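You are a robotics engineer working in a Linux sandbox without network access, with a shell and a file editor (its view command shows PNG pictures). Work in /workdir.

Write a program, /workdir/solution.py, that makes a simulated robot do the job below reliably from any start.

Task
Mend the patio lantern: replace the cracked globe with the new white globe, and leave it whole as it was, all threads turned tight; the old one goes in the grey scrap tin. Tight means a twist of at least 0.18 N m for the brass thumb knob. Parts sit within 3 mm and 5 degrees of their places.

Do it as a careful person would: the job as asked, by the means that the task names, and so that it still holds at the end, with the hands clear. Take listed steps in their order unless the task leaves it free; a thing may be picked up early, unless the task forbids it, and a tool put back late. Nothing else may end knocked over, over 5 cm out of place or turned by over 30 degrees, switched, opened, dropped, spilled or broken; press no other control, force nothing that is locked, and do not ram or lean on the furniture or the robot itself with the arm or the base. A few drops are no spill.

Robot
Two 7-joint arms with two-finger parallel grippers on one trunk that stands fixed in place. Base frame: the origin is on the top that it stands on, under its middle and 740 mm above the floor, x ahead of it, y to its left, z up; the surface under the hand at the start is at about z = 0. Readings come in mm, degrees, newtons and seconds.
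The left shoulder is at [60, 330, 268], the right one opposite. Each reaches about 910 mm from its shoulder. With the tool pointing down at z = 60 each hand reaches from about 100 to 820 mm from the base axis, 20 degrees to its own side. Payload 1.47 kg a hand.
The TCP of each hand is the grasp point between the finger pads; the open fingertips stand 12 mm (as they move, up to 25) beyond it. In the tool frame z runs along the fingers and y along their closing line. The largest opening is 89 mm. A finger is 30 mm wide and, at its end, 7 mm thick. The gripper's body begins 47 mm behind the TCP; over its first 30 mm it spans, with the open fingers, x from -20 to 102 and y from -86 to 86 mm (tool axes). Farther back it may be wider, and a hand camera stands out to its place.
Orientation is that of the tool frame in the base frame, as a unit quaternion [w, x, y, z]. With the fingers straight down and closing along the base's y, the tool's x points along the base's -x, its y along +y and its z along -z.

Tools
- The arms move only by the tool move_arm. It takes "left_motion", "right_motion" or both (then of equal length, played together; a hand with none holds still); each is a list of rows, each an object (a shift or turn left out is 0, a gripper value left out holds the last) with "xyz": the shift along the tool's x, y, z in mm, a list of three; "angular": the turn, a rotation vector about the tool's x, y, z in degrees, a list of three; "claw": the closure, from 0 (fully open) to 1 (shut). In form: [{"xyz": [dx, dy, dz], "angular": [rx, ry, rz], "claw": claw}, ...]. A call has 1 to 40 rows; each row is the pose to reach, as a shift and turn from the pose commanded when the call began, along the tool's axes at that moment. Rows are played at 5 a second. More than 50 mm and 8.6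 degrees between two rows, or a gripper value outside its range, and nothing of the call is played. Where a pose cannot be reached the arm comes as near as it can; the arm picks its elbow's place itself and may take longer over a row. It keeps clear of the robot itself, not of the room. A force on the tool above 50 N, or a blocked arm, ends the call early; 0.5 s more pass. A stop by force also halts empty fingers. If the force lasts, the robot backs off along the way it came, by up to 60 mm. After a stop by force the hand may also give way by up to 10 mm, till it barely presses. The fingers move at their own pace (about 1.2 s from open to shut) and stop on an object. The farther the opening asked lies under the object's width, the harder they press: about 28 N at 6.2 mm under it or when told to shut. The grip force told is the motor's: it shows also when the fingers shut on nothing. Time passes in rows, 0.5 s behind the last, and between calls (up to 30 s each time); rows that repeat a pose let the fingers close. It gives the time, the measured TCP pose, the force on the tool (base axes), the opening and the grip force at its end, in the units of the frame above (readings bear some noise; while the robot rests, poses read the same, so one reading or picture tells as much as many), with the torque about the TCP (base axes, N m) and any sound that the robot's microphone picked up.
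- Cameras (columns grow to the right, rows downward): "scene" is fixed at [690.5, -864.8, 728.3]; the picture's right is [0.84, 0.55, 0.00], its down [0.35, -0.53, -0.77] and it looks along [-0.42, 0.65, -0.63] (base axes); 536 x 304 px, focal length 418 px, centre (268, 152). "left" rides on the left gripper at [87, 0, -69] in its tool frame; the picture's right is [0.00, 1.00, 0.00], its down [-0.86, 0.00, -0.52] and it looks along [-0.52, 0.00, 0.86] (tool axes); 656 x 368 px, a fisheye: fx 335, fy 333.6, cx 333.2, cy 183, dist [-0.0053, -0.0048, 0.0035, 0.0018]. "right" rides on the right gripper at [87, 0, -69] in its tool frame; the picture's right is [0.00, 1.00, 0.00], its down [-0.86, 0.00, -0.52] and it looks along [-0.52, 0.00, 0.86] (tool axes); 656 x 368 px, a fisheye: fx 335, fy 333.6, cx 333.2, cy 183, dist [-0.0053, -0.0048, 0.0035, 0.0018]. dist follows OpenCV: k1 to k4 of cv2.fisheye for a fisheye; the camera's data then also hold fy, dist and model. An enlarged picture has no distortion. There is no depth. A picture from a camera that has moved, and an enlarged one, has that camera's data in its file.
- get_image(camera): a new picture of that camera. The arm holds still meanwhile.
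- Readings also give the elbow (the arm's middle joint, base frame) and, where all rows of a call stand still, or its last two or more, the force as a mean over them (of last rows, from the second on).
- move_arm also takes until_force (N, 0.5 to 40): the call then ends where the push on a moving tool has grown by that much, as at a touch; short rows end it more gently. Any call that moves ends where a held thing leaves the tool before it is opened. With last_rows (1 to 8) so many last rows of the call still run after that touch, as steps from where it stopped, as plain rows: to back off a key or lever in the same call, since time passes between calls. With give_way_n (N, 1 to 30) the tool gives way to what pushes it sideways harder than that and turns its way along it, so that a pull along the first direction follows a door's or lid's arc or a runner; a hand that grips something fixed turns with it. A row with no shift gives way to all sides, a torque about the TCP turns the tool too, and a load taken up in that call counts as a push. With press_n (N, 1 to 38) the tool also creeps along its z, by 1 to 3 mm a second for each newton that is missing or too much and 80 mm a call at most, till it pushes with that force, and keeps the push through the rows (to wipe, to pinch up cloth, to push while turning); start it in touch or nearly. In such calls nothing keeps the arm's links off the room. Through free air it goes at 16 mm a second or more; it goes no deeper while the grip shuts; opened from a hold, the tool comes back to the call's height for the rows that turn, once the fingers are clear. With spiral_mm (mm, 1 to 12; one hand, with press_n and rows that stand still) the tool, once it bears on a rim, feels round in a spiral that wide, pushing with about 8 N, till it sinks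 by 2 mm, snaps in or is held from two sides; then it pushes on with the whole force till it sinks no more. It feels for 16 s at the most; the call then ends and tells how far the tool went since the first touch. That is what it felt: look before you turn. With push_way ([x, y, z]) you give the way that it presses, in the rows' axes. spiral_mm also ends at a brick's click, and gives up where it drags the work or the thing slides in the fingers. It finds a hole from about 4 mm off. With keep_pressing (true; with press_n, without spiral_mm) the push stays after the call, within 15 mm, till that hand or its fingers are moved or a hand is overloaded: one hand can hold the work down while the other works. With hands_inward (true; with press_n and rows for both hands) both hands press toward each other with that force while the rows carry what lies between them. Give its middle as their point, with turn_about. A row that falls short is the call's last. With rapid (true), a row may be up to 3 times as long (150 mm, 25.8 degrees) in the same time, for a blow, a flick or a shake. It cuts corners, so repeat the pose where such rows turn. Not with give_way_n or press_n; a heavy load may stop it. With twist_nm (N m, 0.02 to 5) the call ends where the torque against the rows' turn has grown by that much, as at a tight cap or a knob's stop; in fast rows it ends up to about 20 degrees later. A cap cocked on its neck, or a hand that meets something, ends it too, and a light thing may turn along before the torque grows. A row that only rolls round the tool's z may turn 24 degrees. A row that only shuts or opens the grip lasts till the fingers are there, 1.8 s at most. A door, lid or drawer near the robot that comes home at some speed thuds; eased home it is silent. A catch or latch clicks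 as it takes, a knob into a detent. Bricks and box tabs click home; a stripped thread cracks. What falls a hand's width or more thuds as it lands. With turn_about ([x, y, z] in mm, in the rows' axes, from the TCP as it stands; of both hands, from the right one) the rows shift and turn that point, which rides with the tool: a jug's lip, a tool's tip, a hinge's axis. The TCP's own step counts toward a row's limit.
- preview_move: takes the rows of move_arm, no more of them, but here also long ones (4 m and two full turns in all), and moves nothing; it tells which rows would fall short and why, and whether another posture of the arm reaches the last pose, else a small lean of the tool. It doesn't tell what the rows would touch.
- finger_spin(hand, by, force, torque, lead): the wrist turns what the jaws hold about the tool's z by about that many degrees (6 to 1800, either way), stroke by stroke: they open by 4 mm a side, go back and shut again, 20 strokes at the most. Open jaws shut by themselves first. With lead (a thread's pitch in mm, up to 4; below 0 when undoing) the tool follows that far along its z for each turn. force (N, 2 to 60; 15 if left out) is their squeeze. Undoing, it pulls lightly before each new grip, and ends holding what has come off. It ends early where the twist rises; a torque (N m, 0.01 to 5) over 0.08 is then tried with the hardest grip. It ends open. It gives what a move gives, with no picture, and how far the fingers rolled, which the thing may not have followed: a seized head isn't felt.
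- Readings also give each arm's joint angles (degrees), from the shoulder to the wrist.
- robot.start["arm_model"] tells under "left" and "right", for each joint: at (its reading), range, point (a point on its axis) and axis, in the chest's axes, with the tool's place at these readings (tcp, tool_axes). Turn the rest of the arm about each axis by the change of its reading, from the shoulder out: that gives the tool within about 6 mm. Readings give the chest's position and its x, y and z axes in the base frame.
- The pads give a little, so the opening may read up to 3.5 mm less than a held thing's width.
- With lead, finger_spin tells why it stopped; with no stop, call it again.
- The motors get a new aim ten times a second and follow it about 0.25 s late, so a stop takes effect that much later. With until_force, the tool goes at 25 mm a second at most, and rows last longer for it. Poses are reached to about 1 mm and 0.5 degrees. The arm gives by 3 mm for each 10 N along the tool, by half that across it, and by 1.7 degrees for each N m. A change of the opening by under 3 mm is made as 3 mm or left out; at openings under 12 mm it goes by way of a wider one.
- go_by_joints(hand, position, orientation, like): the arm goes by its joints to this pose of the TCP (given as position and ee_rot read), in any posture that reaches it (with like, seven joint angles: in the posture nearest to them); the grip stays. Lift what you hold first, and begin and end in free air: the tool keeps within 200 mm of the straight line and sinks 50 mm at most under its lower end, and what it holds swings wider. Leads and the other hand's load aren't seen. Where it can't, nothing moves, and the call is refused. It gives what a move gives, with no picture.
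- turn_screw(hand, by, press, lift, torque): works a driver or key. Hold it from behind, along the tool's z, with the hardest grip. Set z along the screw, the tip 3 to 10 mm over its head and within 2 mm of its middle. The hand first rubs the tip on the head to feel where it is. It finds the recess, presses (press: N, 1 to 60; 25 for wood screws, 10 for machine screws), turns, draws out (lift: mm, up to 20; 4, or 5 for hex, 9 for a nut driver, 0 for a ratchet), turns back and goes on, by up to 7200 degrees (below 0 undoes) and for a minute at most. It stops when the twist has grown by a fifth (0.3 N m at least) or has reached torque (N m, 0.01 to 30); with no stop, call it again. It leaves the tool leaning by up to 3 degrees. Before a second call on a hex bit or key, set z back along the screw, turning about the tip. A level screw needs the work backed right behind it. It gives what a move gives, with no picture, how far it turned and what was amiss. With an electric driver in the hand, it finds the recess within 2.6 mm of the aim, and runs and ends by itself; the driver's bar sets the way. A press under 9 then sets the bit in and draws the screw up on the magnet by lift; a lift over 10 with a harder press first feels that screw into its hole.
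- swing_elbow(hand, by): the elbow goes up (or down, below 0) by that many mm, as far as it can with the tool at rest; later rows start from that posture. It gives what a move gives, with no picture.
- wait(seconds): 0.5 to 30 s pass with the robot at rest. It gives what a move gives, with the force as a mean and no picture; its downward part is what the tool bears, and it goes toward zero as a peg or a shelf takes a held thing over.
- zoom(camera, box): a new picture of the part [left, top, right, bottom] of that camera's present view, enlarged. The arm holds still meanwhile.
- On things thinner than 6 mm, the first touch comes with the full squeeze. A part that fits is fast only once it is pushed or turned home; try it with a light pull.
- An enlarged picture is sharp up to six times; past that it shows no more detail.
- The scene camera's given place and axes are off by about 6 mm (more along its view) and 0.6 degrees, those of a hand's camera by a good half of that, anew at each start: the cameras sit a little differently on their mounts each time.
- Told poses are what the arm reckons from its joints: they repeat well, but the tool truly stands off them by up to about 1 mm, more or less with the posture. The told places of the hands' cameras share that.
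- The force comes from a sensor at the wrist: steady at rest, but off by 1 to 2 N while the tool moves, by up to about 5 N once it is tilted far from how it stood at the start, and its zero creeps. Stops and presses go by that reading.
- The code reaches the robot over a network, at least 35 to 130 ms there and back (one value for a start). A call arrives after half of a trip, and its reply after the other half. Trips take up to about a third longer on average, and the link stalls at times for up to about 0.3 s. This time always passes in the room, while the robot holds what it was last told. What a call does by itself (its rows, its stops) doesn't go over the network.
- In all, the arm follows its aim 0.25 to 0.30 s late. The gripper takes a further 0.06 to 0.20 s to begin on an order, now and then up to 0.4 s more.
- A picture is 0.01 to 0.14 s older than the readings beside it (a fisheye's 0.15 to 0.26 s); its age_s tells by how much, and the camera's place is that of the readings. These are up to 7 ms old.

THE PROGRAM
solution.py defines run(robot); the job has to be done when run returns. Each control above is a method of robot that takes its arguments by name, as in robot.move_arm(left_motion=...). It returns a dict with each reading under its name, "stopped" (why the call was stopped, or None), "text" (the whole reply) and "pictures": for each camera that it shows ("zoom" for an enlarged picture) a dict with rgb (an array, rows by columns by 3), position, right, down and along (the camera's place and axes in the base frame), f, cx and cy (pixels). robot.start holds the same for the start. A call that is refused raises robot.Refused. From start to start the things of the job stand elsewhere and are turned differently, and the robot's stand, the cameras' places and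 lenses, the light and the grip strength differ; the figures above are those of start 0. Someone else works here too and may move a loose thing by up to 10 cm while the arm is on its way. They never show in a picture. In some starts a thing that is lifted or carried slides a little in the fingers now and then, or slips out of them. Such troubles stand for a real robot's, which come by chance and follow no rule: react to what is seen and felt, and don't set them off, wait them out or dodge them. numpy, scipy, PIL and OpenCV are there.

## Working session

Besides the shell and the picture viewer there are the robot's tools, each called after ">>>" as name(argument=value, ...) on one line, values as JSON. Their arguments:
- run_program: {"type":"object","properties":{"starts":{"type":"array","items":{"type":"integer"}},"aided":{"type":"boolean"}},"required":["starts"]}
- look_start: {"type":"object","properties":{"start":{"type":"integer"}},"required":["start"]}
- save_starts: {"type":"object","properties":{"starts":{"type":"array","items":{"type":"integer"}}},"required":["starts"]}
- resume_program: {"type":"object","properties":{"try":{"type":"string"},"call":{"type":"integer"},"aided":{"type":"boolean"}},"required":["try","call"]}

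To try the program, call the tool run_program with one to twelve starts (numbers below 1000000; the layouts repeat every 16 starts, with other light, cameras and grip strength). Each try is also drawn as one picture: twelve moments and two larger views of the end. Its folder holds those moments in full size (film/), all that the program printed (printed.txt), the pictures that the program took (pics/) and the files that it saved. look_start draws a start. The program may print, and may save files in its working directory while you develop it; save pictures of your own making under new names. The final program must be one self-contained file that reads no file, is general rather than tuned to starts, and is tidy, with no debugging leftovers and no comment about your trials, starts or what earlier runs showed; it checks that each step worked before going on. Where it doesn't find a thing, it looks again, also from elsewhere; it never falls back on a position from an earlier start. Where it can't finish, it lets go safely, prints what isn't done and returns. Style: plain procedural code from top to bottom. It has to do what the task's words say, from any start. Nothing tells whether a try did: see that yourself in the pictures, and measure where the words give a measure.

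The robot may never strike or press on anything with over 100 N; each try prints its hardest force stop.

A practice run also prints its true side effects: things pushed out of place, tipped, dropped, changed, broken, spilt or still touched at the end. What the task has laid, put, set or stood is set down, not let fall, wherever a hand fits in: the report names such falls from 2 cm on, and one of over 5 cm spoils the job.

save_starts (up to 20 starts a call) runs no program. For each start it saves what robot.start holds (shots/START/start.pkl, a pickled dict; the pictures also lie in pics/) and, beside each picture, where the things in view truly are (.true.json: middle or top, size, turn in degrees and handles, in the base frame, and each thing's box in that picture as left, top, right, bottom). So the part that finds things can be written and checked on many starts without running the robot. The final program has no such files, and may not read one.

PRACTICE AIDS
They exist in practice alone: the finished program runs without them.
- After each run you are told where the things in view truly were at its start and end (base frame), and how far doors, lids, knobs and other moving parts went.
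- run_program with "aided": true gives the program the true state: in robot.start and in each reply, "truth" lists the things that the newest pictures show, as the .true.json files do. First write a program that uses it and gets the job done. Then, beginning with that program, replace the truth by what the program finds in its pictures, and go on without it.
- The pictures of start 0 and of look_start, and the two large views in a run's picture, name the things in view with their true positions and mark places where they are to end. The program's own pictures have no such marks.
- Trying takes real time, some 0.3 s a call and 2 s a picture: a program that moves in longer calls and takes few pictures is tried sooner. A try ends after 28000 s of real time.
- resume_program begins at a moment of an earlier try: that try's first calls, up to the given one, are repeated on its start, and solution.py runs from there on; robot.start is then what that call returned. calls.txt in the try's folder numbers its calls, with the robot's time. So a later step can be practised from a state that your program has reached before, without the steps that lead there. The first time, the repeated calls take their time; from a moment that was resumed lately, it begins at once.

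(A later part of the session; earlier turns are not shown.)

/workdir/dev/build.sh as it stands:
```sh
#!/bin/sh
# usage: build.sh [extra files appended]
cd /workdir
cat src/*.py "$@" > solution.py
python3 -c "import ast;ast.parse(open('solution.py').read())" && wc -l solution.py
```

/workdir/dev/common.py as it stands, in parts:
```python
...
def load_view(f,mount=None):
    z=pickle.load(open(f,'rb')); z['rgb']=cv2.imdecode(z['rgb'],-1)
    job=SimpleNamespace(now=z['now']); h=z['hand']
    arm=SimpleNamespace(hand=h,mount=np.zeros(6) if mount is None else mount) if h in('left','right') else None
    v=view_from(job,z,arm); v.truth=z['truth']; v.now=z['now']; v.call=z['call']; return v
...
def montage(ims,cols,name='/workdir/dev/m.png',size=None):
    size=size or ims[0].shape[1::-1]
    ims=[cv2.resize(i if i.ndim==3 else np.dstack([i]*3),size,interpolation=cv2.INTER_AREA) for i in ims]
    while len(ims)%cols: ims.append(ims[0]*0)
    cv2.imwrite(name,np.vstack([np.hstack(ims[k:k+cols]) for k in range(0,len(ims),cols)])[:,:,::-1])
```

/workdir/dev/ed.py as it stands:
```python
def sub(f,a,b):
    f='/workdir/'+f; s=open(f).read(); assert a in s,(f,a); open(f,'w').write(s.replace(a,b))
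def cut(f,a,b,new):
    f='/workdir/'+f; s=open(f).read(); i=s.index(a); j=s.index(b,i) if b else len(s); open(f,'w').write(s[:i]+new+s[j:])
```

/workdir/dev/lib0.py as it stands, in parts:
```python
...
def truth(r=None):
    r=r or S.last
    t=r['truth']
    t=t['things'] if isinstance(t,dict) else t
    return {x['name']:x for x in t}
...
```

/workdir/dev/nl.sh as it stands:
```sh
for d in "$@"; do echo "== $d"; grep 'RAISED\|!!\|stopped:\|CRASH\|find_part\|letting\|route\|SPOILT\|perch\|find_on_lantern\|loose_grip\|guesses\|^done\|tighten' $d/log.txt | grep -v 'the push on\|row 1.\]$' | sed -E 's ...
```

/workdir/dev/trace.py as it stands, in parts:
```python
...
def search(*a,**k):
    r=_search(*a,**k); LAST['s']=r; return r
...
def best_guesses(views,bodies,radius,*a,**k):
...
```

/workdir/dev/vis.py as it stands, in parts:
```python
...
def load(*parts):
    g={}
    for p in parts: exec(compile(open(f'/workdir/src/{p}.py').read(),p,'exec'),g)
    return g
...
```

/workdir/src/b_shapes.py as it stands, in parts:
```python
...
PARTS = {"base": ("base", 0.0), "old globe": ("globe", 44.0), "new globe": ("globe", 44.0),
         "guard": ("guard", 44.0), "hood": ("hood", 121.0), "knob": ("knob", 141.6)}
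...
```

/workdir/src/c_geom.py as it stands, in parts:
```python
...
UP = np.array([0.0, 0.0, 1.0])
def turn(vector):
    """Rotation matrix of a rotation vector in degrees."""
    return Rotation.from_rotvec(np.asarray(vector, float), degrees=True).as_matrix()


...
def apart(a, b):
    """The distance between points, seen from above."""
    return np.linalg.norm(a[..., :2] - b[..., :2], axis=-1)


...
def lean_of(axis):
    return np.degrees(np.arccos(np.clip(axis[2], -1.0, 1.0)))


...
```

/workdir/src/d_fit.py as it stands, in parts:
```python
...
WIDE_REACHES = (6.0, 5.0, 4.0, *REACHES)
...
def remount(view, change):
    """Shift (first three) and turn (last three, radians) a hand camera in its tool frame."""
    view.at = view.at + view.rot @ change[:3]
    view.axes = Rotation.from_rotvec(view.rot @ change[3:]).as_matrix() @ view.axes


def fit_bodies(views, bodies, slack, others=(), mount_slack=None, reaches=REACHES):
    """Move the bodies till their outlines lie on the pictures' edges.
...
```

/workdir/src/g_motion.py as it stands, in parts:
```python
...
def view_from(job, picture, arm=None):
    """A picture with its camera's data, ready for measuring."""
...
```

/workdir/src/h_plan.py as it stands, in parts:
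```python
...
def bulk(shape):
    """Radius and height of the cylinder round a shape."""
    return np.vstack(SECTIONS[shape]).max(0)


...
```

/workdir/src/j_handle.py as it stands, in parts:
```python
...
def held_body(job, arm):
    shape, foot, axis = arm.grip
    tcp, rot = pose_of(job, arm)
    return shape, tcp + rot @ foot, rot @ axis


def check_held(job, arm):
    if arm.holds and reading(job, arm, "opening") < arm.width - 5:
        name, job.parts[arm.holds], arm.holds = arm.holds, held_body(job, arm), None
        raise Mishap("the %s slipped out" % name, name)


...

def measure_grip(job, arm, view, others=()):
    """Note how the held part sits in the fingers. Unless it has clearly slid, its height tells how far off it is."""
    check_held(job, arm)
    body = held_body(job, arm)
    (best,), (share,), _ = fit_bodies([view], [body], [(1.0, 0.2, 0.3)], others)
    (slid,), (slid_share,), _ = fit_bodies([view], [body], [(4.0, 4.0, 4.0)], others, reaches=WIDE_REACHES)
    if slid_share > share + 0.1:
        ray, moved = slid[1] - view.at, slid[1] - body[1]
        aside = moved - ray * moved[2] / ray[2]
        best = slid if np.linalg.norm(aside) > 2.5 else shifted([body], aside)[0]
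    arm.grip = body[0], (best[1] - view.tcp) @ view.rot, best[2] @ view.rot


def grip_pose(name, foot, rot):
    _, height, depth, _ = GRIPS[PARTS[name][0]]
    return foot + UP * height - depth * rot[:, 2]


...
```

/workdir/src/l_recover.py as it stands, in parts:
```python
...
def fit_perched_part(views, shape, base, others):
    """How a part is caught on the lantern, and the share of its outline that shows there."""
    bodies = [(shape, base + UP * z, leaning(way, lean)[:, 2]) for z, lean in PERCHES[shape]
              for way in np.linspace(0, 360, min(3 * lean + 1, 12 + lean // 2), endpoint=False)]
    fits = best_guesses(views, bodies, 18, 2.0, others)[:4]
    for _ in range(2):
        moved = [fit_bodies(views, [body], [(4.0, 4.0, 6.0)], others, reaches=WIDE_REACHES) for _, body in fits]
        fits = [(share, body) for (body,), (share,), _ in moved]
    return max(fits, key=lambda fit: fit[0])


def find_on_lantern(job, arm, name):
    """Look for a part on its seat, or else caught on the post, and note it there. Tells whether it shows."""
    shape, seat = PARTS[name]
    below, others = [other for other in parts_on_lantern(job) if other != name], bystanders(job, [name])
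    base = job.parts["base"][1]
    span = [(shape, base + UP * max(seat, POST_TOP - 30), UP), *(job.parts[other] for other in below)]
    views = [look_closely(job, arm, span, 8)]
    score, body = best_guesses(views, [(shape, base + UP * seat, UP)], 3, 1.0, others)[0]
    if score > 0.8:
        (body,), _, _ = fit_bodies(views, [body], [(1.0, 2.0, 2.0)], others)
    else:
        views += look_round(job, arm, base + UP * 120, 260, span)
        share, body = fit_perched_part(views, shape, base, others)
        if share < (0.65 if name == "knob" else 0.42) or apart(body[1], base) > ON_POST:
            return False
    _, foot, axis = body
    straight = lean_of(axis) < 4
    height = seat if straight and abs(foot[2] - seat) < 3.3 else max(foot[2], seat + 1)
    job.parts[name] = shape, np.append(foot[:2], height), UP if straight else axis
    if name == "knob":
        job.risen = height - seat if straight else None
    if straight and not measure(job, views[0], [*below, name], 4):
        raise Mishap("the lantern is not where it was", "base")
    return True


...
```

```bash
cd /workdir; sh dev/build.sh; cmp solution.py bak/solution_035.py && echo restored; cat runs/048_start120015/pics/210_zoom.json | head -c 700; echo; python3 - <<'E'
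exec(open('/workdir/dev/common.py').read())
d='/workdir/runs/048_start120015/pics/'
ims=[cv2.imread(d+n)[:,:,::-1] for n in ('201_zoom.png','210_zoom.png','273_zoom.png')]
montage(ims,3,size=(450,450))
E
```

```text
1863 solution.py
restored
{"position": [343.2, 76.5, 203.0], "right": [0.823, -0.5681, -0.0009], "down": [-0.5283, -0.766, 0.3663], "along": [-0.2087, -0.301, -0.9306], "f": 931.7, "cx": 323.3, "cy": 133.4, "age_s": 0.225}
```

View /workdir/dev/m.png

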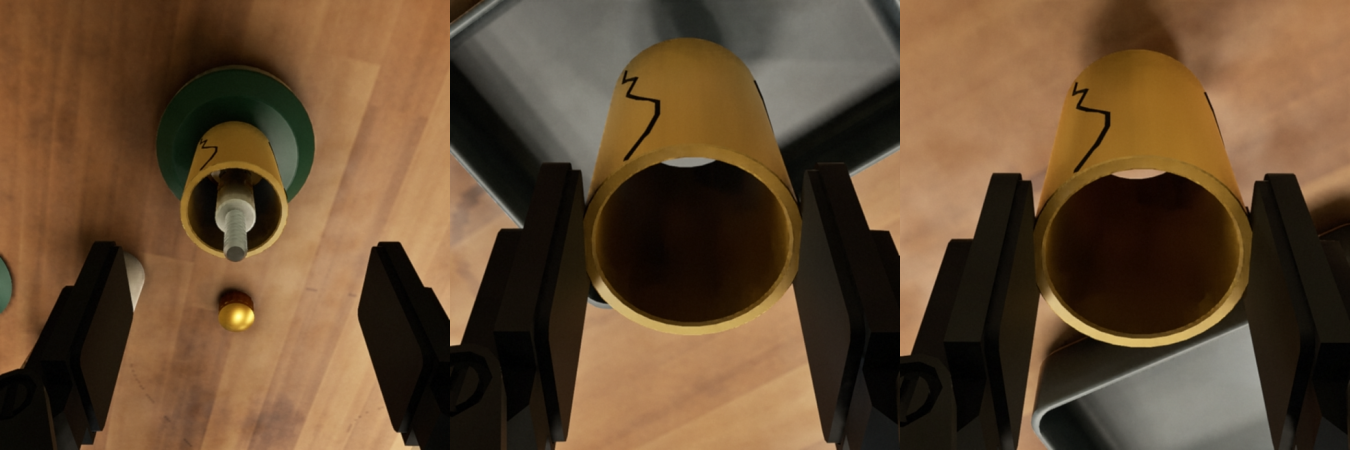

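```bash
cd /workdir; python3 - <<'E'
import glob,re,numpy as np
nom={'old globe':76,'new globe':76,'guard':82,'hood':35,'knob':28.5}
for d in sorted(glob.glob('runs/0[234]*')):
    if d[5:8]<'026': continue
    try: L=open(d+'/log.txt').read().split('\n')
    except: continue
    for l in L:
        m=re.search(r'#(\d+) .*measure_grip grip\[(.*?)\] (.*) err\[(.*?)\] tilt (.*)',l)
        if m:
            g=np.array(m[2].split(),float); e=np.array(m[4].split(),float)
            if np.linalg.norm(e)>3 and np.linalg.norm(e)<40: print(d[5:],m[1],m[3],'grip',g,'err',e,m[5])
E
echo; W=150 sh dev/nl.sh runs/049_* | grep -v 'find_on_lantern.*True'
```

```text
027_start15 143 knob grip [-4.6  0.3 29.6] err [ 1.4 -2.6 -1.7] 0.8/1
029_start11 168 guard grip [ 1.9  1.2 81.8] err [2.1 0.3 2.9] 0.2/0
030_start7 220 old globe grip [-47.4  -0.2  52.3] err [-3.   0.8  2. ] 0.2/0
032_start0 315 guard grip [-1.   0.2 82.1] err [-4.1  0.8  5.6] 0.3/2
032_start0 319 guard grip [-2.   0.2 82.1] err [-4.6  1.5  5.3] 0.1/2
032_start0 323 guard grip [-2.7  0.3 82.1] err [-4.5  1.3  5.5] 0.3/0
032_start0 328 guard grip [-3.4  0.3 82.1] err [-5.2  1.6  5.2] 0.6/0
032_start0 334 guard grip [-3.7  0.3 82.3] err [-5.   1.1  5. ] 0.2/1
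032_start0 340 guard grip [-4.3  0.4 82.4] err [-5.5  1.4  4.9] 0.5/1
032_start0 347 guard grip [-3.9  0.2 82.5] err [-4.8 -1.3  4.6] 0.2/1
033_start0 491 hood grip [-0.9 -0.3 34.7] err [-3.   0.7 -1.9] 0.3/0
033_start0 499 hood grip [-1.2 -0.1 34.7] err [-3.5  0.5 -1.9] 0.1/1
033_start0 505 hood grip [-1.1 -0.2 34.7] err [-3.6  1.2 -1.9] 0.1/1
033_start0 512 hood grip [-1.3 -0.2 34.7] err [-3.   1.2 -1.5] 0.1/1
033_start0 520 hood grip [-1.2 -0.3 34.7] err [-3.1 -0.4 -1.7] 0.1/2
033_start0 573 knob grip [-0.  -0.4 32. ] err [-1.6 -3.2 -1.7] 1.4/0

== runs/049_start120015
#188 hover_over RAISED Mishap('the new globe is not where it was', 'new globe', 'new globe')
   guesses 0.84[580 -154] 0.50[559 -139] 0.49[673 -208]
#202 find_part True sh0.86 [-0 0 1] new globe err[0 -0 -0] tilt 0.0/0
#245 route to[743 -170 195] n10 cost 6 at 9 ends 0 6.2
#265 route to[743 -171 188] n41 cost 4 at 40 ends 0 4.6
#370 tighten True 0.23
done
== runs/049_start5025
#163 lower RAISED Mishap('the hood slipped out', 'hood')
   guesses 0.93[544 -171]
#177 find_part True sh0.93 [0 0 1] hood err[-0 -1 -0] tilt 0.1/0
#375 tighten True 0.23
done
== runs/049_start70002
#188 hover_over RAISED Mishap('the new globe is not where it was', 'new globe', 'new globe')
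   guesses 0.94[598 148] 0.48[610 166]
#204 find_part True sh0.90 [-0 0 1] new globe err[0 -0 -0] tilt 0.1/0
#264 travel RAISED Mishap('the knob slipped out', 'knob')
   guesses 0.96[350 223] 0.67[434 238] 0.63[416 259]
#278 find_part True sh0.98 [0 -0 -1] knob err[2 0 -2] tilt 180.0/167
#278 loose_grip knob left cost 12 [352 213 30] tilt -35 roll -0.00
#278 loose_grip knob right cost 23 [337 218 28] tilt 55 roll 0.00
   guesses 0.93[339 124] 0.56[411 241]
#308 find_part True sh0.87 [0 0 0] knob err[-0 -0 -0] tilt 84.4/85
#308 loose_grip knob left cost 7 [344 131 29] tilt -1 roll -0.00
#308 loose_grip knob right cost 68 [342 129 29] tilt 11 roll 0.00
   guesses 0.93[291 53]
#334 find_part True sh0.90 [0 0 0] knob err[-0 0 -0] tilt 85.0/85
#334 loose_grip knob left cost 2 [301 64 31] tilt -30 roll 0.00
#334 loose_grip knob right cost 113 [300 52 38] tilt 6 roll -0.50
#458 tighten True 0.23
done
```

View /workdir/runs/048_start70002/film.png

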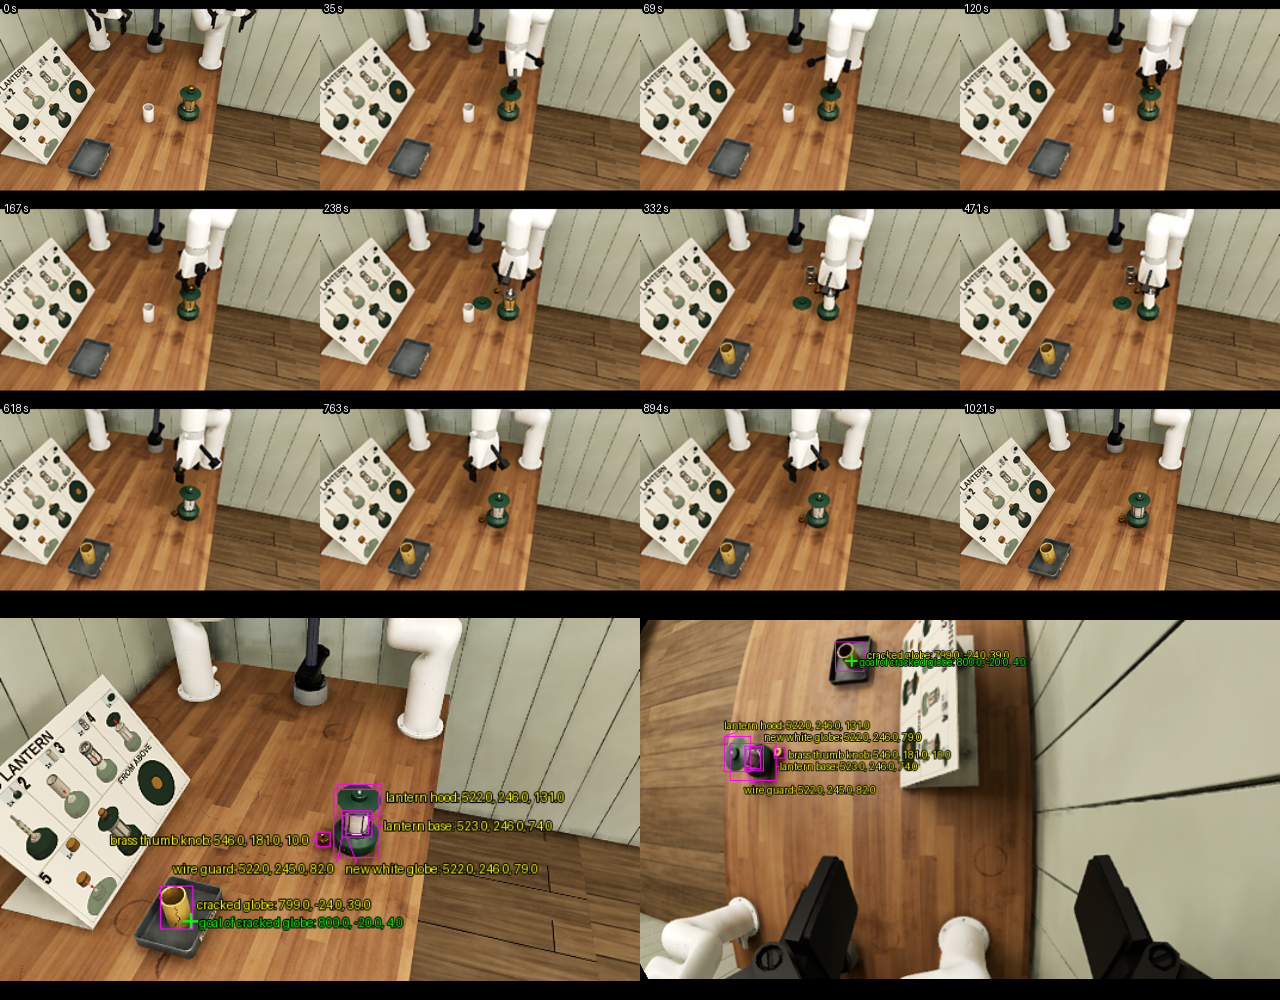

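```bash
cd /workdir; awk '$1>=300{printf "%s:%.0f%s ", $1,$2,($4=="zoom"?"z":$4=="get_image"?"I":$4=="go_by_joints"?"J":"")}' runs/048_start70002/calls.txt; echo; ls runs/048_start70002/pics | grep png | tr '\n' ' ' | sed 's/.png//g' | cut -c500-
```

```text
300:484 301:486 302:488 303:491 304:491z 305:493 306:493z 307:495 308:496 309:502 310:504 311:505 312:506 313:506z 314:511 315:511z 316:512 317:514 318:515 319:517 320:518 321:522 322:522z 323:524 324:525 325:527 326:529 327:531 328:533 329:534 330:534z 331:538 332:538z 333:539 334:540 335:541 336:543 337:544 338:550 339:552 340:553 341:554 342:554I 343:559 344:560J 345:560I 346:564 347:566J 348:566I 349:573 350:573z 351:577 352:577z 353:582 354:582z 355:588 356:588z 357:592 358:592z 359:596 360:596z 361:603 362:603z 363:607 364:607z 365:611 366:611z 367:618 368:618I 369:622 370:622I 371:626 372:626I 373:633 374:633z 375:637 376:637z 377:642 378:642z 379:653 380:655 381:657 382:661 383:664 384:664I 385:669 386:669I 387:673 388:673I 389:680 390:680z 391:684 392:684z 393:689 394:689z 395:700 396:701 397:702 398:705 399:709 400:709I 401:713 402:713I 403:718 404:718I 405:725 406:725z 407:729 408:729z 409:733 410:734z 411:744 412:745J 413:746 414:748 415:751 416:755 417:755I 418:759 419:759I 420:764 421:764I 422:771 423:771z 424:775 425:775z 426:780 427:780z 428:790 429:791 430:793 431:795 432:800 433:800I 434:804 435:804I 436:808 437:808I 438:816 439:816z 440:820 441:820z 442:824 443:824z 444:834 445:836 446:837 447:840 448:840I 449:845 450:845I 451:849 452:849I 453:856 454:856z 455:861 456:861z 457:865 458:865z 459:876 460:877 461:879 462:882 463:886 464:886I 465:890 466:890I 467:894 468:894I 469:902 470:902z 471:906 472:906z 473:910 474:910z 475:920 476:922 477:924 478:926 479:930 480:930I 481:934 482:934I 483:938 484:938I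 485:946 486:946z 487:950 488:950z 489:954 490:954z 491:964 492:966 493:967 494:970 495:974 496:974I 497:978 498:978I 499:982 500:982I 501:989 502:990z 503:994 504:994z 505:998 506:998z 507:1008 508:1010 509:1011 510:1014 511:1014 512:1015 513:1021 
 358_zoom 360_zoom 368_zoom 376_zoom 378_zoom 389_left 392_left 395_left 397_zoom 399_zoom 402_zoom 404_zoom 406_zoom 408_zoom 410_zoom 412_zoom 414_zoom 417_left 419_left 421_left 423_zoom 425_zoom 427_zoom 434_left 436_left 438_left 440_zoom 442_zoom 445_zoom 451_left 453_left 455_left 458_zoom 460_zoom 462_zoom 469_left 471_left 474_left 476_zoom 478_zoom 480_zoom 486_left 489_left 491_left 493_zoom 495_zoom 497_zoom 502_left 504_left 507_left 509_zoom 511_zoom 513_zoom 519_left 521_left 524_left 526_zoom 528_zoom 530_zoom 536_left 538_left 540_left 543_zoom 545_zoom 547_zoom 553_left 555_left 557_left 559_zoom 561_zoom 564_zoom 
```

```bash
cd /workdir; python3 - <<'E'
exec(open('/workdir/dev/common.py').read())
d='/workdir/runs/048_start70002/pics/'
ims=[cv2.imread(d+n+'.png')[:,:,::-1] for n in ('378_zoom','389_left','399_zoom','404_zoom','414_zoom','421_left','427_zoom','438_left','445_zoom','455_left','462_zoom','474_left')]
montage(ims,4,size=(340,260))
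E
cat > dev/x_show.py <<'E'
def run(robot):
    s = robot.start
    print({k[5:]: v for k, v in s.items() if k.startswith(('left_pos','left_ee','left_wrist_f','left_open'))}, s.get('stopped'))
    T = {}
    for c in ('left', 'scene'):
        t = robot.get_image(camera=c)['truth']
        for x in (t['things'] if isinstance(t, dict) else t): T[x['name']] = x
    print([(n, x.get('centre'), x.get('tilt')) for n, x in T.items() if 'knob' in n or 'base' in n])
E
cp dev/x_show.py solution.py
```

```text
(no output)
```

View /workdir/dev/m.png

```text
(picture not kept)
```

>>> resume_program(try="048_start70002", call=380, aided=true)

```text
start 70002: the program ran to its end; ended at 655 s after 2 calls; force stops 0; side effects: lantern base is still touched; picture: runs/051_start70002/film.png
truly, at the start (base frame, mm): lantern base middle [473.0, 282.0, 74.0], turned 80.0 degrees; new white globe middle [546.0, 124.0, 35.0], turned -10.0 degrees; wire guard middle [473.0, 282.0, 82.0], turned 80.0 degrees; lantern hood middle [473.0, 282.0, 131.0], turned 80.0 degrees; brass thumb knob middle [473.0, 282.0, 151.0], turned 80.0 degrees; cracked globe middle [473.0, 282.0, 79.0], turned 80.0 degrees; lantern scrap top [800.0, -20.0, 4.0], turned 180.0 degrees; lantern leaflet middle [654.0, -266.0, 133.0], turned -179.0 degrees
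truly, at the end (base frame, mm): lantern base middle [471.0, 281.0, 74.0], turned 80.0 degrees; new white globe middle [470.0, 281.0, 79.0], turned -34.0 degrees; wire guard middle [471.0, 281.0, 82.0], turned 76.0 degrees; lantern hood middle [471.0, 280.0, 131.0], turned 102.0 degrees; brass thumb knob middle [498.0, 227.0, 13.0], turned 61.0 degrees; cracked globe middle [799.0, -24.0, 39.0], turned 109.0 degrees; lantern scrap top [800.0, -20.0, 4.0], turned 180.0 degrees; grey scrap tin middle [800.0, -20.0, 15.0], turned 180.0 degrees
{'position': [494.3, 218.9, 56.8], 'ee_rot': [-0.151, 0.957, -0.241, -0.053], 'wrist_force': [1.3, -0.2, 2.1], 'opening': 46.7} stopped in row 7 (left hand): the force on the tool changed by as much as was asked; the commanded pose now lies on the row's line, as far along as the tool got
[('lantern base', [471.0, 281.0, 74.0], 0), ('brass thumb knob', [498.0, 227.0, 13.0], 85)]
```

```bash
cd /workdir; sh dev/build.sh; cat > dev/j1.py <<'E'
exec(open('/workdir/dev/common.py').read())
import json
def pic_view(f):
    z=json.load(open(f[:-4]+'.json')); z['rgb']=cv2.imread(f)[:,:,::-1].copy()
    return view_from(None,z)
if __name__=='__main__':
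  d='/workdir/runs/048_start70002/pics/'
  F=sorted(glob.glob(d+'*_left.png')); F=[f for f in F if int(os.path.basename(f)[:3])>=417]
  for i in range(0,len(F),3):
    V=[pic_view(f) for f in F[i:i+3]]; b=np.array([490.,270,0])
    s,sc=search(V,[('base',b,UP),('hood',b+UP*121,UP)],70,2.0)
    print(os.path.basename(F[i]),b+s,'%.2f'%sc)
E
python3 dev/j1.py
```

```text
1863 solution.py
417_left.png [470. 280.   0.] 0.80
434_left.png [522. 244.   0.] 0.79
451_left.png [524. 244.   0.] 0.70
469_left.png [524. 244.   0.] 0.70
486_left.png [522. 246.   0.] 0.70
502_left.png [522. 246.   0.] 0.71
519_left.png [522. 246.   0.] 0.70
536_left.png [522. 246.   0.] 0.71
553_left.png [522. 246.   0.] 0.71
```

```bash
cd /workdir; cp dev/x_show.py solution.py
```

```text
(no output)
```

>>> resume_program(try="048_start70002", call=382, aided=true)

```text
start 70002: the program ran to its end; ended at 661 s after 2 calls; force stops 0; side effects: none; picture: runs/052_start70002/film.png
truly, at the start (base frame, mm): lantern base middle [473.0, 282.0, 74.0], turned 80.0 degrees; new white globe middle [546.0, 124.0, 35.0], turned -10.0 degrees; wire guard middle [473.0, 282.0, 82.0], turned 80.0 degrees; lantern hood middle [473.0, 282.0, 131.0], turned 80.0 degrees; brass thumb knob middle [473.0, 282.0, 151.0], turned 80.0 degrees; cracked globe middle [473.0, 282.0, 79.0], turned 80.0 degrees; lantern scrap top [800.0, -20.0, 4.0], turned 180.0 degrees; lantern leaflet middle [654.0, -266.0, 133.0], turned -179.0 degrees
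truly, at the end (base frame, mm): lantern base middle [523.0, 244.0, 74.0], turned 81.0 degrees; new white globe middle [524.0, 245.0, 79.0], turned -157.0 degrees; wire guard middle [523.0, 243.0, 82.0], turned -37.0 degrees; lantern hood middle [523.0, 245.0, 131.0], turned 102.0 degrees; brass thumb knob middle [546.0, 181.0, 10.0], turned 86.0 degrees; cracked globe middle [799.0, -24.0, 39.0], turned 109.0 degrees; lantern scrap top [800.0, -20.0, 4.0], turned 180.0 degrees; grey scrap tin middle [800.0, -20.0, 15.0], turned 180.0 degrees
{'position': [494.2, 218.5, 184.7], 'ee_rot': [-0.15, 0.957, -0.241, -0.055], 'wrist_force': [0.8, 0.3, 0.9], 'opening': 88.8} None
[('lantern base', [523.0, 244.0, 74.0], 0), ('brass thumb knob', [546.0, 181.0, 10.0], 180)]
```

```bash
cd /workdir; sh dev/build.sh
```

```text
1863 solution.py
```

```bash
cd /workdir; cat > dev/g1.py <<'E'
# data set of held parts in logged views
exec(open('/workdir/dev/common.py').read())
import re
TN={'base':'lantern base','new globe':'new white globe','old globe':'cracked globe','guard':'wire guard','hood':'lantern hood','knob':'brass thumb knob'}
out=[]
for d in sorted(glob.glob('runs/027_*')+glob.glob('runs/03[2-4]_*')+glob.glob('runs/049_*')):
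    L=open(d+'/log.txt').read().split('\n'); l=[x for x in L if ' calibrate ' in x and 'RAISED' not in x]
    m=[np.array(x.split(),float) for x in re.findall(r'\[([^]]*)\]',l[0])]; mount=np.r_[m[0],np.radians(m[1])]; worker=l[0].split()[3]
    want={}
    for x in L:
        m=re.search(r'#(\d+) .*measure_grip grip\[(.*?)\] (.*) err\[(.*?)\] tilt (.*)/(.*)',x)
        if m and float(m[5])<6 and m[6]!='None' and float(m[6])<3 and np.linalg.norm(np.array(m[4].split(),float))<15: want[int(m[1])]=(m[3],np.array(m[2].split(),float),np.array(m[4].split(),float))
    for f in sorted(glob.glob(d+'/v*.pkl')):
        z=pickle.load(open(f,'rb'))
        if z['call'] in want and z['hand']==worker:
            name,g,e=want[z['call']]; out.append(dict(f=f,mount=mount,name=name,grip=g,err=e,call=z['call']))
pickle.dump(out,open('dev/grips.pkl','wb')); print(len(out))
E
python3 dev/g1.py; cat > dev/g2.py <<'E'
exec(open('/workdir/dev/common.py').read())
TN={'base':'lantern base','new globe':'new white globe','old globe':'cracked globe','guard':'wire guard','hood':'lantern hood','knob':'brass thumb knob'}
D=pickle.load(open('dev/grips.pkl','rb'))
def case(c):
    v=load_view(c['f'],c['mount']); sh=PARTS[c['name']][0]
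    T=lambda n:(PARTS[n][0],np.array(v.truth[TN[n]]['centre'])-UP*bulk(PARTS[n][0])[1]/2,UP)
    true=T(c['name']); base=T('base')
    others=[T(n) for n in PARTS if n!=c['name'] and TN[n] in v.truth and apart(T(n)[1],base[1])<5] if apart(true[1],base[1])<20 else []
    return v,(sh,v.tcp+v.rot@c['grip'],UP),true,others
if __name__=='__main__':
    R={}
    for c in D[::2]:
        if np.linalg.norm(c['err'])>2.8: continue
        v,est,true,others=case(c)
        (b,),(s,),_=fit_bodies([v],[est],[(4.,4.,4.)],others,reaches=WIDE_REACHES)
        (b2,),(s2,),_=fit_bodies([v],[est],[(4.,4.,1.)],others)
        (b3,),(s3,),_=fit_bodies([v],[est],[(1.,.2,.3)],others)
        R.setdefault(c['name'],[]).append([(b[1]-est[1])[2],(b2[1]-est[1])[2],c['err'][2],s*10,s2*10,s3*10])
    for n,r in R.items(): r=np.array(r); print(n,len(r),'mean',r.mean(0),'sd',r.std(0),'min',r.min(0),'max',r.max(0))
E
python3 dev/g2.py
```

```text
224
knob 23 mean [-1.1 -1.  -0.2  9.1  9.1  8.4] sd [0.5 0.5 0.5 0.4 0.4 0.7] min [-2.  -1.9 -1.3  8.4  8.4  6.8] max [-0.   0.3  0.7  9.8  9.7  9.5]
guard 35 mean [0.5 0.4 0.1 8.2 8.  7.9] sd [0.3 0.4 0.4 0.6 0.7 0.9] min [-0.  -0.1 -0.6  6.4  5.8  4.7] max [1.  1.7 1.1 8.9 8.9 9.2]
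old globe 13 mean [ 0.   0.  -0.   9.6  9.6  9.5] sd [0.1 0.1 0.3 0.4 0.3 0.5] min [-0.1 -0.1 -0.7  8.8  8.8  8.5] max [ 0.3  0.3  0.5 10.  10.  10. ]
new globe 13 mean [-0. -0. -0.  9.  9.  9.] sd [0.1 0.1 0.4 0.3 0.3 0.2] min [-0.2 -0.2 -0.7  8.4  8.5  8.5] max [0.2 0.2 0.8 9.5 9.5 9.5]
hood 21 mean [0.1 0.1 0.5 8.6 8.6 8.6] sd [0.1 0.1 0.3 0.4 0.4 0.4] min [-0.1 -0.1 -0.2  7.6  7.6  7.7] max [0.3 0.3 1.  9.2 9.2 9.2]
```

```bash
cd /workdir; python3 - <<'E'
exec(open('/workdir/dev/ed.py').read())
cut('src/j_handle.py','def measure_grip(','def grip_pose(','''def fit_held_part(view, body, others):
    """Where a held part truly is. Unless it has clearly slid, its height tells how far off it is."""
    shape, foot, axis = body
    (steady,), (share,), _ = fit_bodies([view], [body], [(1.0, 0.2, 0.3)], others)
    starts = [body]
    if share < 0.8:
        sunk = [(shape, foot - UP * drop, axis) for drop in range(-8, 23, 2)]
        starts += [start for _, start in best_guesses([view], sunk, 6, 1.0, others)[:3]]
    fits = [fit_bodies([view], [start], [(4.0, 4.0, 4.0)], others, reaches=WIDE_REACHES) for start in starts]
    (slid,), (slid_share,), _ = max(fits, key=lambda fit: fit[1][0])
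    ray, moved = slid[1] - view.at, slid[1] - foot
    aside = moved - ray * moved[2] / ray[2]
    if slid_share > max(share - 0.03, 0.5) and abs(moved[2]) > (2.7 if shape == "knob" else 1.3):
        return slid
    if slid_share > share + 0.1:
        return slid if np.linalg.norm(aside) > 2.5 else (shape, foot + aside, axis)
    return steady


def measure_grip(job, arm, view, others=()):
    """Note how the held part sits in the fingers."""
    check_held(job, arm)
    shape, foot, axis = fit_held_part(view, held_body(job, arm), others)
    arm.grip = shape, (foot - view.tcp) @ view.rot, axis @ view.rot


''')
E
cat > dev/g3.py <<'E'
exec(open('/workdir/dev/g2.py').read().split("if __name__")[0])
rng=np.random.default_rng(0); R={}; part=int(sys.argv[1]); t0=time.time(); n=0
for c in D[part::4]:
    v,est,true,others=case(c)
    if np.linalg.norm(c['err'])>2.8:
        b=fit_held_part(v,est,others); print('real',c['f'][5:19],c['name'],'old',c['err'],'new',b[1]-true[1],'%.1f'%lean_of(b[2])); continue
    for d in (0,2,4,8,14):
        if c['name'] in('knob','hood') and d>8: continue
        tilt=turn(v.rot[:,1]*rng.normal()*d/5); p=(est[0],est[1]+UP*d+np.r_[rng.normal(size=2)*.4,0],tilt@UP)
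        b=fit_held_part(v,p,others); e=b[1]-est[1]; n+=1
        R.setdefault((c['name'][-5:],d),[]).append([np.hypot(*e[:2]),abs(e[2])])
for k in sorted(R): r=np.array(R[k]); print(k,len(r),'med',np.median(r,0),'max',r.max(0),'bad',(r[:,0]>1.5).sum())
print((time.time()-t0)/n)
E
python3 dev/g3.py 0 > dev/o0.txt & python3 dev/g3.py 1 > dev/o1.txt; wait; paste dev/o0.txt dev/o1.txt | cut -c1-170
```

```text
real 032_start0/v06 guard old [-4.6  1.5  5.3] new [ 1.3 -0.   0.4] 2.7	real 032_start0/v06 guard old [-4.5  1.3  5.5] new [0.2 0.3 0.8] 0.8
real 032_start0/v06 guard old [-5.5  1.4  4.9] new [-0.4  0.2  0.6] 0.8	real 032_start0/v06 guard old [-4.8 -1.3  4.6] new [-0.4  0.4  0.3] 0.7
real 033_start0/v09 hood old [-3.   0.7 -1.9] new [-0.7 -0.2  1.1] 0.4	real 033_start0/v09 hood old [-2.4  1.1 -1.2] new [-0.8  0.5  0.9] 0.3
real 033_start0/v09 hood old [-3.   1.2 -1.5] new [-1.   0.4  1.1] 1.2	real 033_start0/v10 hood old [-3.1 -0.4 -1.7] new [-1.3 -0.3  0.6] 1.6
real 033_start0/v11 knob old [-1.6 -3.2 -1.7] new [-1.7 -3.2 -1.7] 0.3	('globe', 0) 11 med [0.1 0.1] max [0.2 0.2] bad 0
('globe', 0) 13 med [0.1 0.1] max [0.2 0.2] bad 0	('globe', 2) 11 med [0.1 0.1] max [0.2 1. ] bad 0
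('globe', 2) 13 med [0.1 0.1] max [0.2 0.2] bad 0	('globe', 4) 11 med [0.1 0.1] max [0.2 1. ] bad 0
('globe', 4) 13 med [0.1 0.1] max [0.2 0.2] bad 0	('globe', 8) 11 med [0.1 0.1] max [0.2 1. ] bad 0
('globe', 8) 13 med [0.1 0.1] max [0.2 0.6] bad 0	('globe', 14) 11 med [0.1 0.1] max [4. 5.] bad 1
('globe', 14) 13 med [0.1 0.1] max [0.6 6.1] bad 0	('guard', 0) 18 med [0.2 0.1] max [1.1 0.5] bad 0
('guard', 0) 13 med [0.2 0.1] max [0.9 0.4] bad 0	('guard', 2) 18 med [1.1 0.5] max [2.1 2. ] bad 5
('guard', 2) 13 med [1.1 0.6] max [2.4 2. ] bad 4	('guard', 4) 18 med [1.1 0.5] max [1.6 1. ] bad 2
('guard', 4) 13 med [1.1 0.6] max [1.7 1. ] bad 2	('guard', 8) 18 med [1.1 0.5] max [1.7 1.1] bad 4
('guard', 8) 13 med [1.1 0.6] max [1.6 1. ] bad 2	('guard', 14) 18 med [1.2 0.7] max [5.4 2.9] bad 5
('guard', 14) 13 med [1.2 0.8] max [6.4 4.1] bad 3	('hood', 0) 12 med [0.1 0.1] max [0.2 0.2] bad 0
('hood', 0) 11 med [0.1 0.1] max [0.2 0.3] bad 0	('hood', 2) 12 med [0.1 0.1] max [0.2 0.3] bad 0
('hood', 2) 11 med [0.2 0.1] max [0.3 0.3] bad 0	('hood', 4) 12 med [0.1 0.1] max [0.2 0.3] bad 0
('hood', 4) 11 med [0.2 0.2] max [0.3 0.3] bad 0	('hood', 8) 12 med [0.1 0.1] max [0.2 0.3] bad 0
('hood', 8) 11 med [0.2 0.1] max [0.3 0.3] bad 0	('knob', 0) 11 med [0.1 0.1] max [0.2 0.3] bad 0
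('knob', 0) 14 med [0.2 0. ] max [0.6 0.2] bad 0	('knob', 2) 11 med [1.5 1.6] max [2. 2.] bad 3
('knob', 2) 14 med [1.5 1.3] max [1.9 2. ] bad 6	('knob', 4) 11 med [1.4 1.3] max [1.9 2. ] bad 4
('knob', 4) 14 med [1.2 1.1] max [1.9 1.8] bad 3	('knob', 8) 11 med [1.4 1.3] max [2.3 2.4] bad 3
('knob', 8) 14 med [1.2 1.2] max [2.1 1.8] bad 4	0.768472555820449
0.7327123424281244	
```

```bash
cd /workdir; python3 - <<'E'
exec(open('/workdir/dev/ed.py').read())
sub('src/j_handle.py','''    fits = [fit_bodies([view], [start], [(4.0, 4.0, 4.0)], others, reaches=WIDE_REACHES) for start in starts]
    (slid,), (slid_share,), _ = max(fits, key=lambda fit: fit[1][0])
''','''    slid_share, slid = best_free_fit([view], starts, others)
''')
cut('src/l_recover.py','''    fits = best_guesses(views, bodies, 18, 2.0, others)[:4]''','''

def find_on_lantern''','''    return best_free_fit(views, [body for _, body in best_guesses(views, bodies, 18, 2.0, others)[:4]], others)
''')
s=open('/workdir/src/d_fit.py').read()
open('/workdir/src/d_fit.py','w').write(s+'''

def best_free_fit(views, guesses, others):
    """Fit rough guesses of a body, free to move and lean. Gives the best share of its outline, and that body."""
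    fits = []
    for body in guesses:
        for _ in range(2):
            (body,), (share,), _ = fit_bodies(views, [body], [(4.0, 4.0, 6.0)], others, reaches=WIDE_REACHES)
            fits.append((share, body))
    return max(fits, key=lambda fit: fit[0])
''')
E
python3 dev/g3.py 0 > dev/o0.txt & python3 dev/g3.py 1 > dev/o1.txt; wait; paste dev/o0.txt dev/o1.txt | grep -v 'real\|knob' | cut -c1-170
cat > dev/g4.py <<'E'
exec(open('/workdir/dev/j1.py').read().split("if __name__")[0])
L=open('runs/049_start120015/log.txt').read().split('\n'); l=[x for x in L if ' calibrate ' in x]
import re
m=[np.array(x.split(),float) for x in re.findall(r'\[([^]]*)\]',l[0])]; mount=np.r_[m[0],np.radians(m[1])]
for n in ('210','222','235','273'):
    v=pic_view('runs/048_start120015/pics/%s_zoom.png'%n)
    C=np.array([[0,1,0],[-.8572,0,-.515],[-.515,0,.8572]]).T
    v.rot=v.axes@np.linalg.inv(C); v.tcp=v.at-v.rot@[87,0,-69]; v.hand='right'; v.opening=42.8; remount(v,mount)
    prior=('globe',v.tcp+16*v.rot[:,2]-UP*60,UP); b=fit_held_part(v,prior,[]); print(n,b[1]-prior[1],'%.1f'%lean_of(b[2]))
E
python3 dev/g4.py
```

```text
('globe', 0) 13 med [0.1 0.1] max [0.2 0.2] bad 0	('globe', 2) 11 med [0.1 0.1] max [0.2 1. ] bad 0
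('globe', 2) 13 med [0.1 0.1] max [0.3 0.3] bad 0	('globe', 4) 11 med [0.1 0.1] max [0.2 1. ] bad 0
('globe', 4) 13 med [0.1 0.1] max [0.2 0.2] bad 0	('globe', 8) 11 med [0.1 0.1] max [0.2 1. ] bad 0
('globe', 8) 13 med [0.1 0.1] max [0.2 0.2] bad 0	('globe', 14) 11 med [0.2 0.1] max [0.4 1. ] bad 0
('globe', 14) 13 med [0.2 0.1] max [0.6 6.1] bad 0	('guard', 0) 18 med [0.2 0.1] max [1.1 0.5] bad 0
('guard', 0) 13 med [0.2 0.1] max [0.9 0.4] bad 0	('guard', 2) 18 med [1.1 0.6] max [2.1 2. ] bad 5
('guard', 2) 13 med [1.1 0.6] max [2.4 2. ] bad 3	('guard', 4) 18 med [1.1 0.5] max [1.6 1. ] bad 2
('guard', 4) 13 med [1.1 0.6] max [1.7 1. ] bad 1	('guard', 8) 18 med [1.1 0.6] max [1.8 1.1] bad 4
('guard', 8) 13 med [1.1 0.6] max [1.7 1. ] bad 1	('guard', 14) 18 med [1.2 0.7] max [2.  2.9] bad 4
('guard', 14) 13 med [1.1 0.8] max [6.4 4.1] bad 3	('hood', 0) 12 med [0.1 0.1] max [0.2 0.2] bad 0
('hood', 0) 11 med [0.1 0.1] max [0.2 0.3] bad 0	('hood', 2) 12 med [0.1 0.1] max [0.2 0.3] bad 0
('hood', 2) 11 med [0.2 0.2] max [0.3 0.3] bad 0	('hood', 4) 12 med [0.1 0.1] max [0.2 0.3] bad 0
('hood', 4) 11 med [0.2 0.2] max [0.3 0.3] bad 0	('hood', 8) 12 med [0.1 0.1] max [0.2 0.3] bad 0
0.9889702589615531	
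210 [ -1.3  -2.1 -12. ] 0.7
222 [ -0.9  -1.2 -12. ] 0.2
235 [ -0.8  -1.9 -12. ] 0.4
273 [ -0.6  -1.8 -11.6] 0.2
```

```bash
cd /workdir; ls; ls src dev bak; wc -l src/*.py
```

```text
bak
dev
pics
runs
shots
solution.py
src
start0
bak:
solution_035.py
src_0400
src_0630
src_0830
src_0900
src_1230
src_1330

dev:
all_left.png
all_right.png
all_scene.png
build.sh
c1.py
c2.py
c3.py
calls.py
common.py
ed.py
el.py
el2.py
el3.py
f1.py
fl.sh
g1.py
g2.py
g3.py
g4.py
grips.pkl
ik1.py
j1.py
k1.py
k2.py
k3.py
k4.py
k5.py
k6.py
lib0.py
m.png
nl.sh
o0.txt
o1.txt
p1.py
p2.py
p9.py
q1.py
q2.py
room.py
s1.py
sq.sh
t1.py
t2.py
t3.py
t4.py
t5.py
t6.py
tq.py
trace.py
vis.py
w1.py
w2.py
w3.py
w4.py
w5.py
w6.py
w7.py
wrap.py
x_fall.py
x_free.py
x_measure.py
x_post.py
x_show.py
x_slip.py
x_survey.py
x_thread.py
x_tight.py
x_upset.py

src:
a_head.py
b_shapes.py
c_geom.py
d_fit.py
e_survey.py
f_kin.py
g_motion.py
h_plan.py
i_survey.py
j_handle.py
k_knob.py
l_recover.py
m_right.py
z_run.py
   15 src/a_head.py
   40 src/b_shapes.py
   81 src/c_geom.py
  241 src/d_fit.py
   93 src/e_survey.py
   84 src/f_kin.py
  187 src/g_motion.py
  246 src/h_plan.py
   67 src/i_survey.py
  321 src/j_handle.py
  113 src/k_knob.py
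  168 src/l_recover.py
  112 src/m_right.py
  113 src/z_run.py
 1881 total
```

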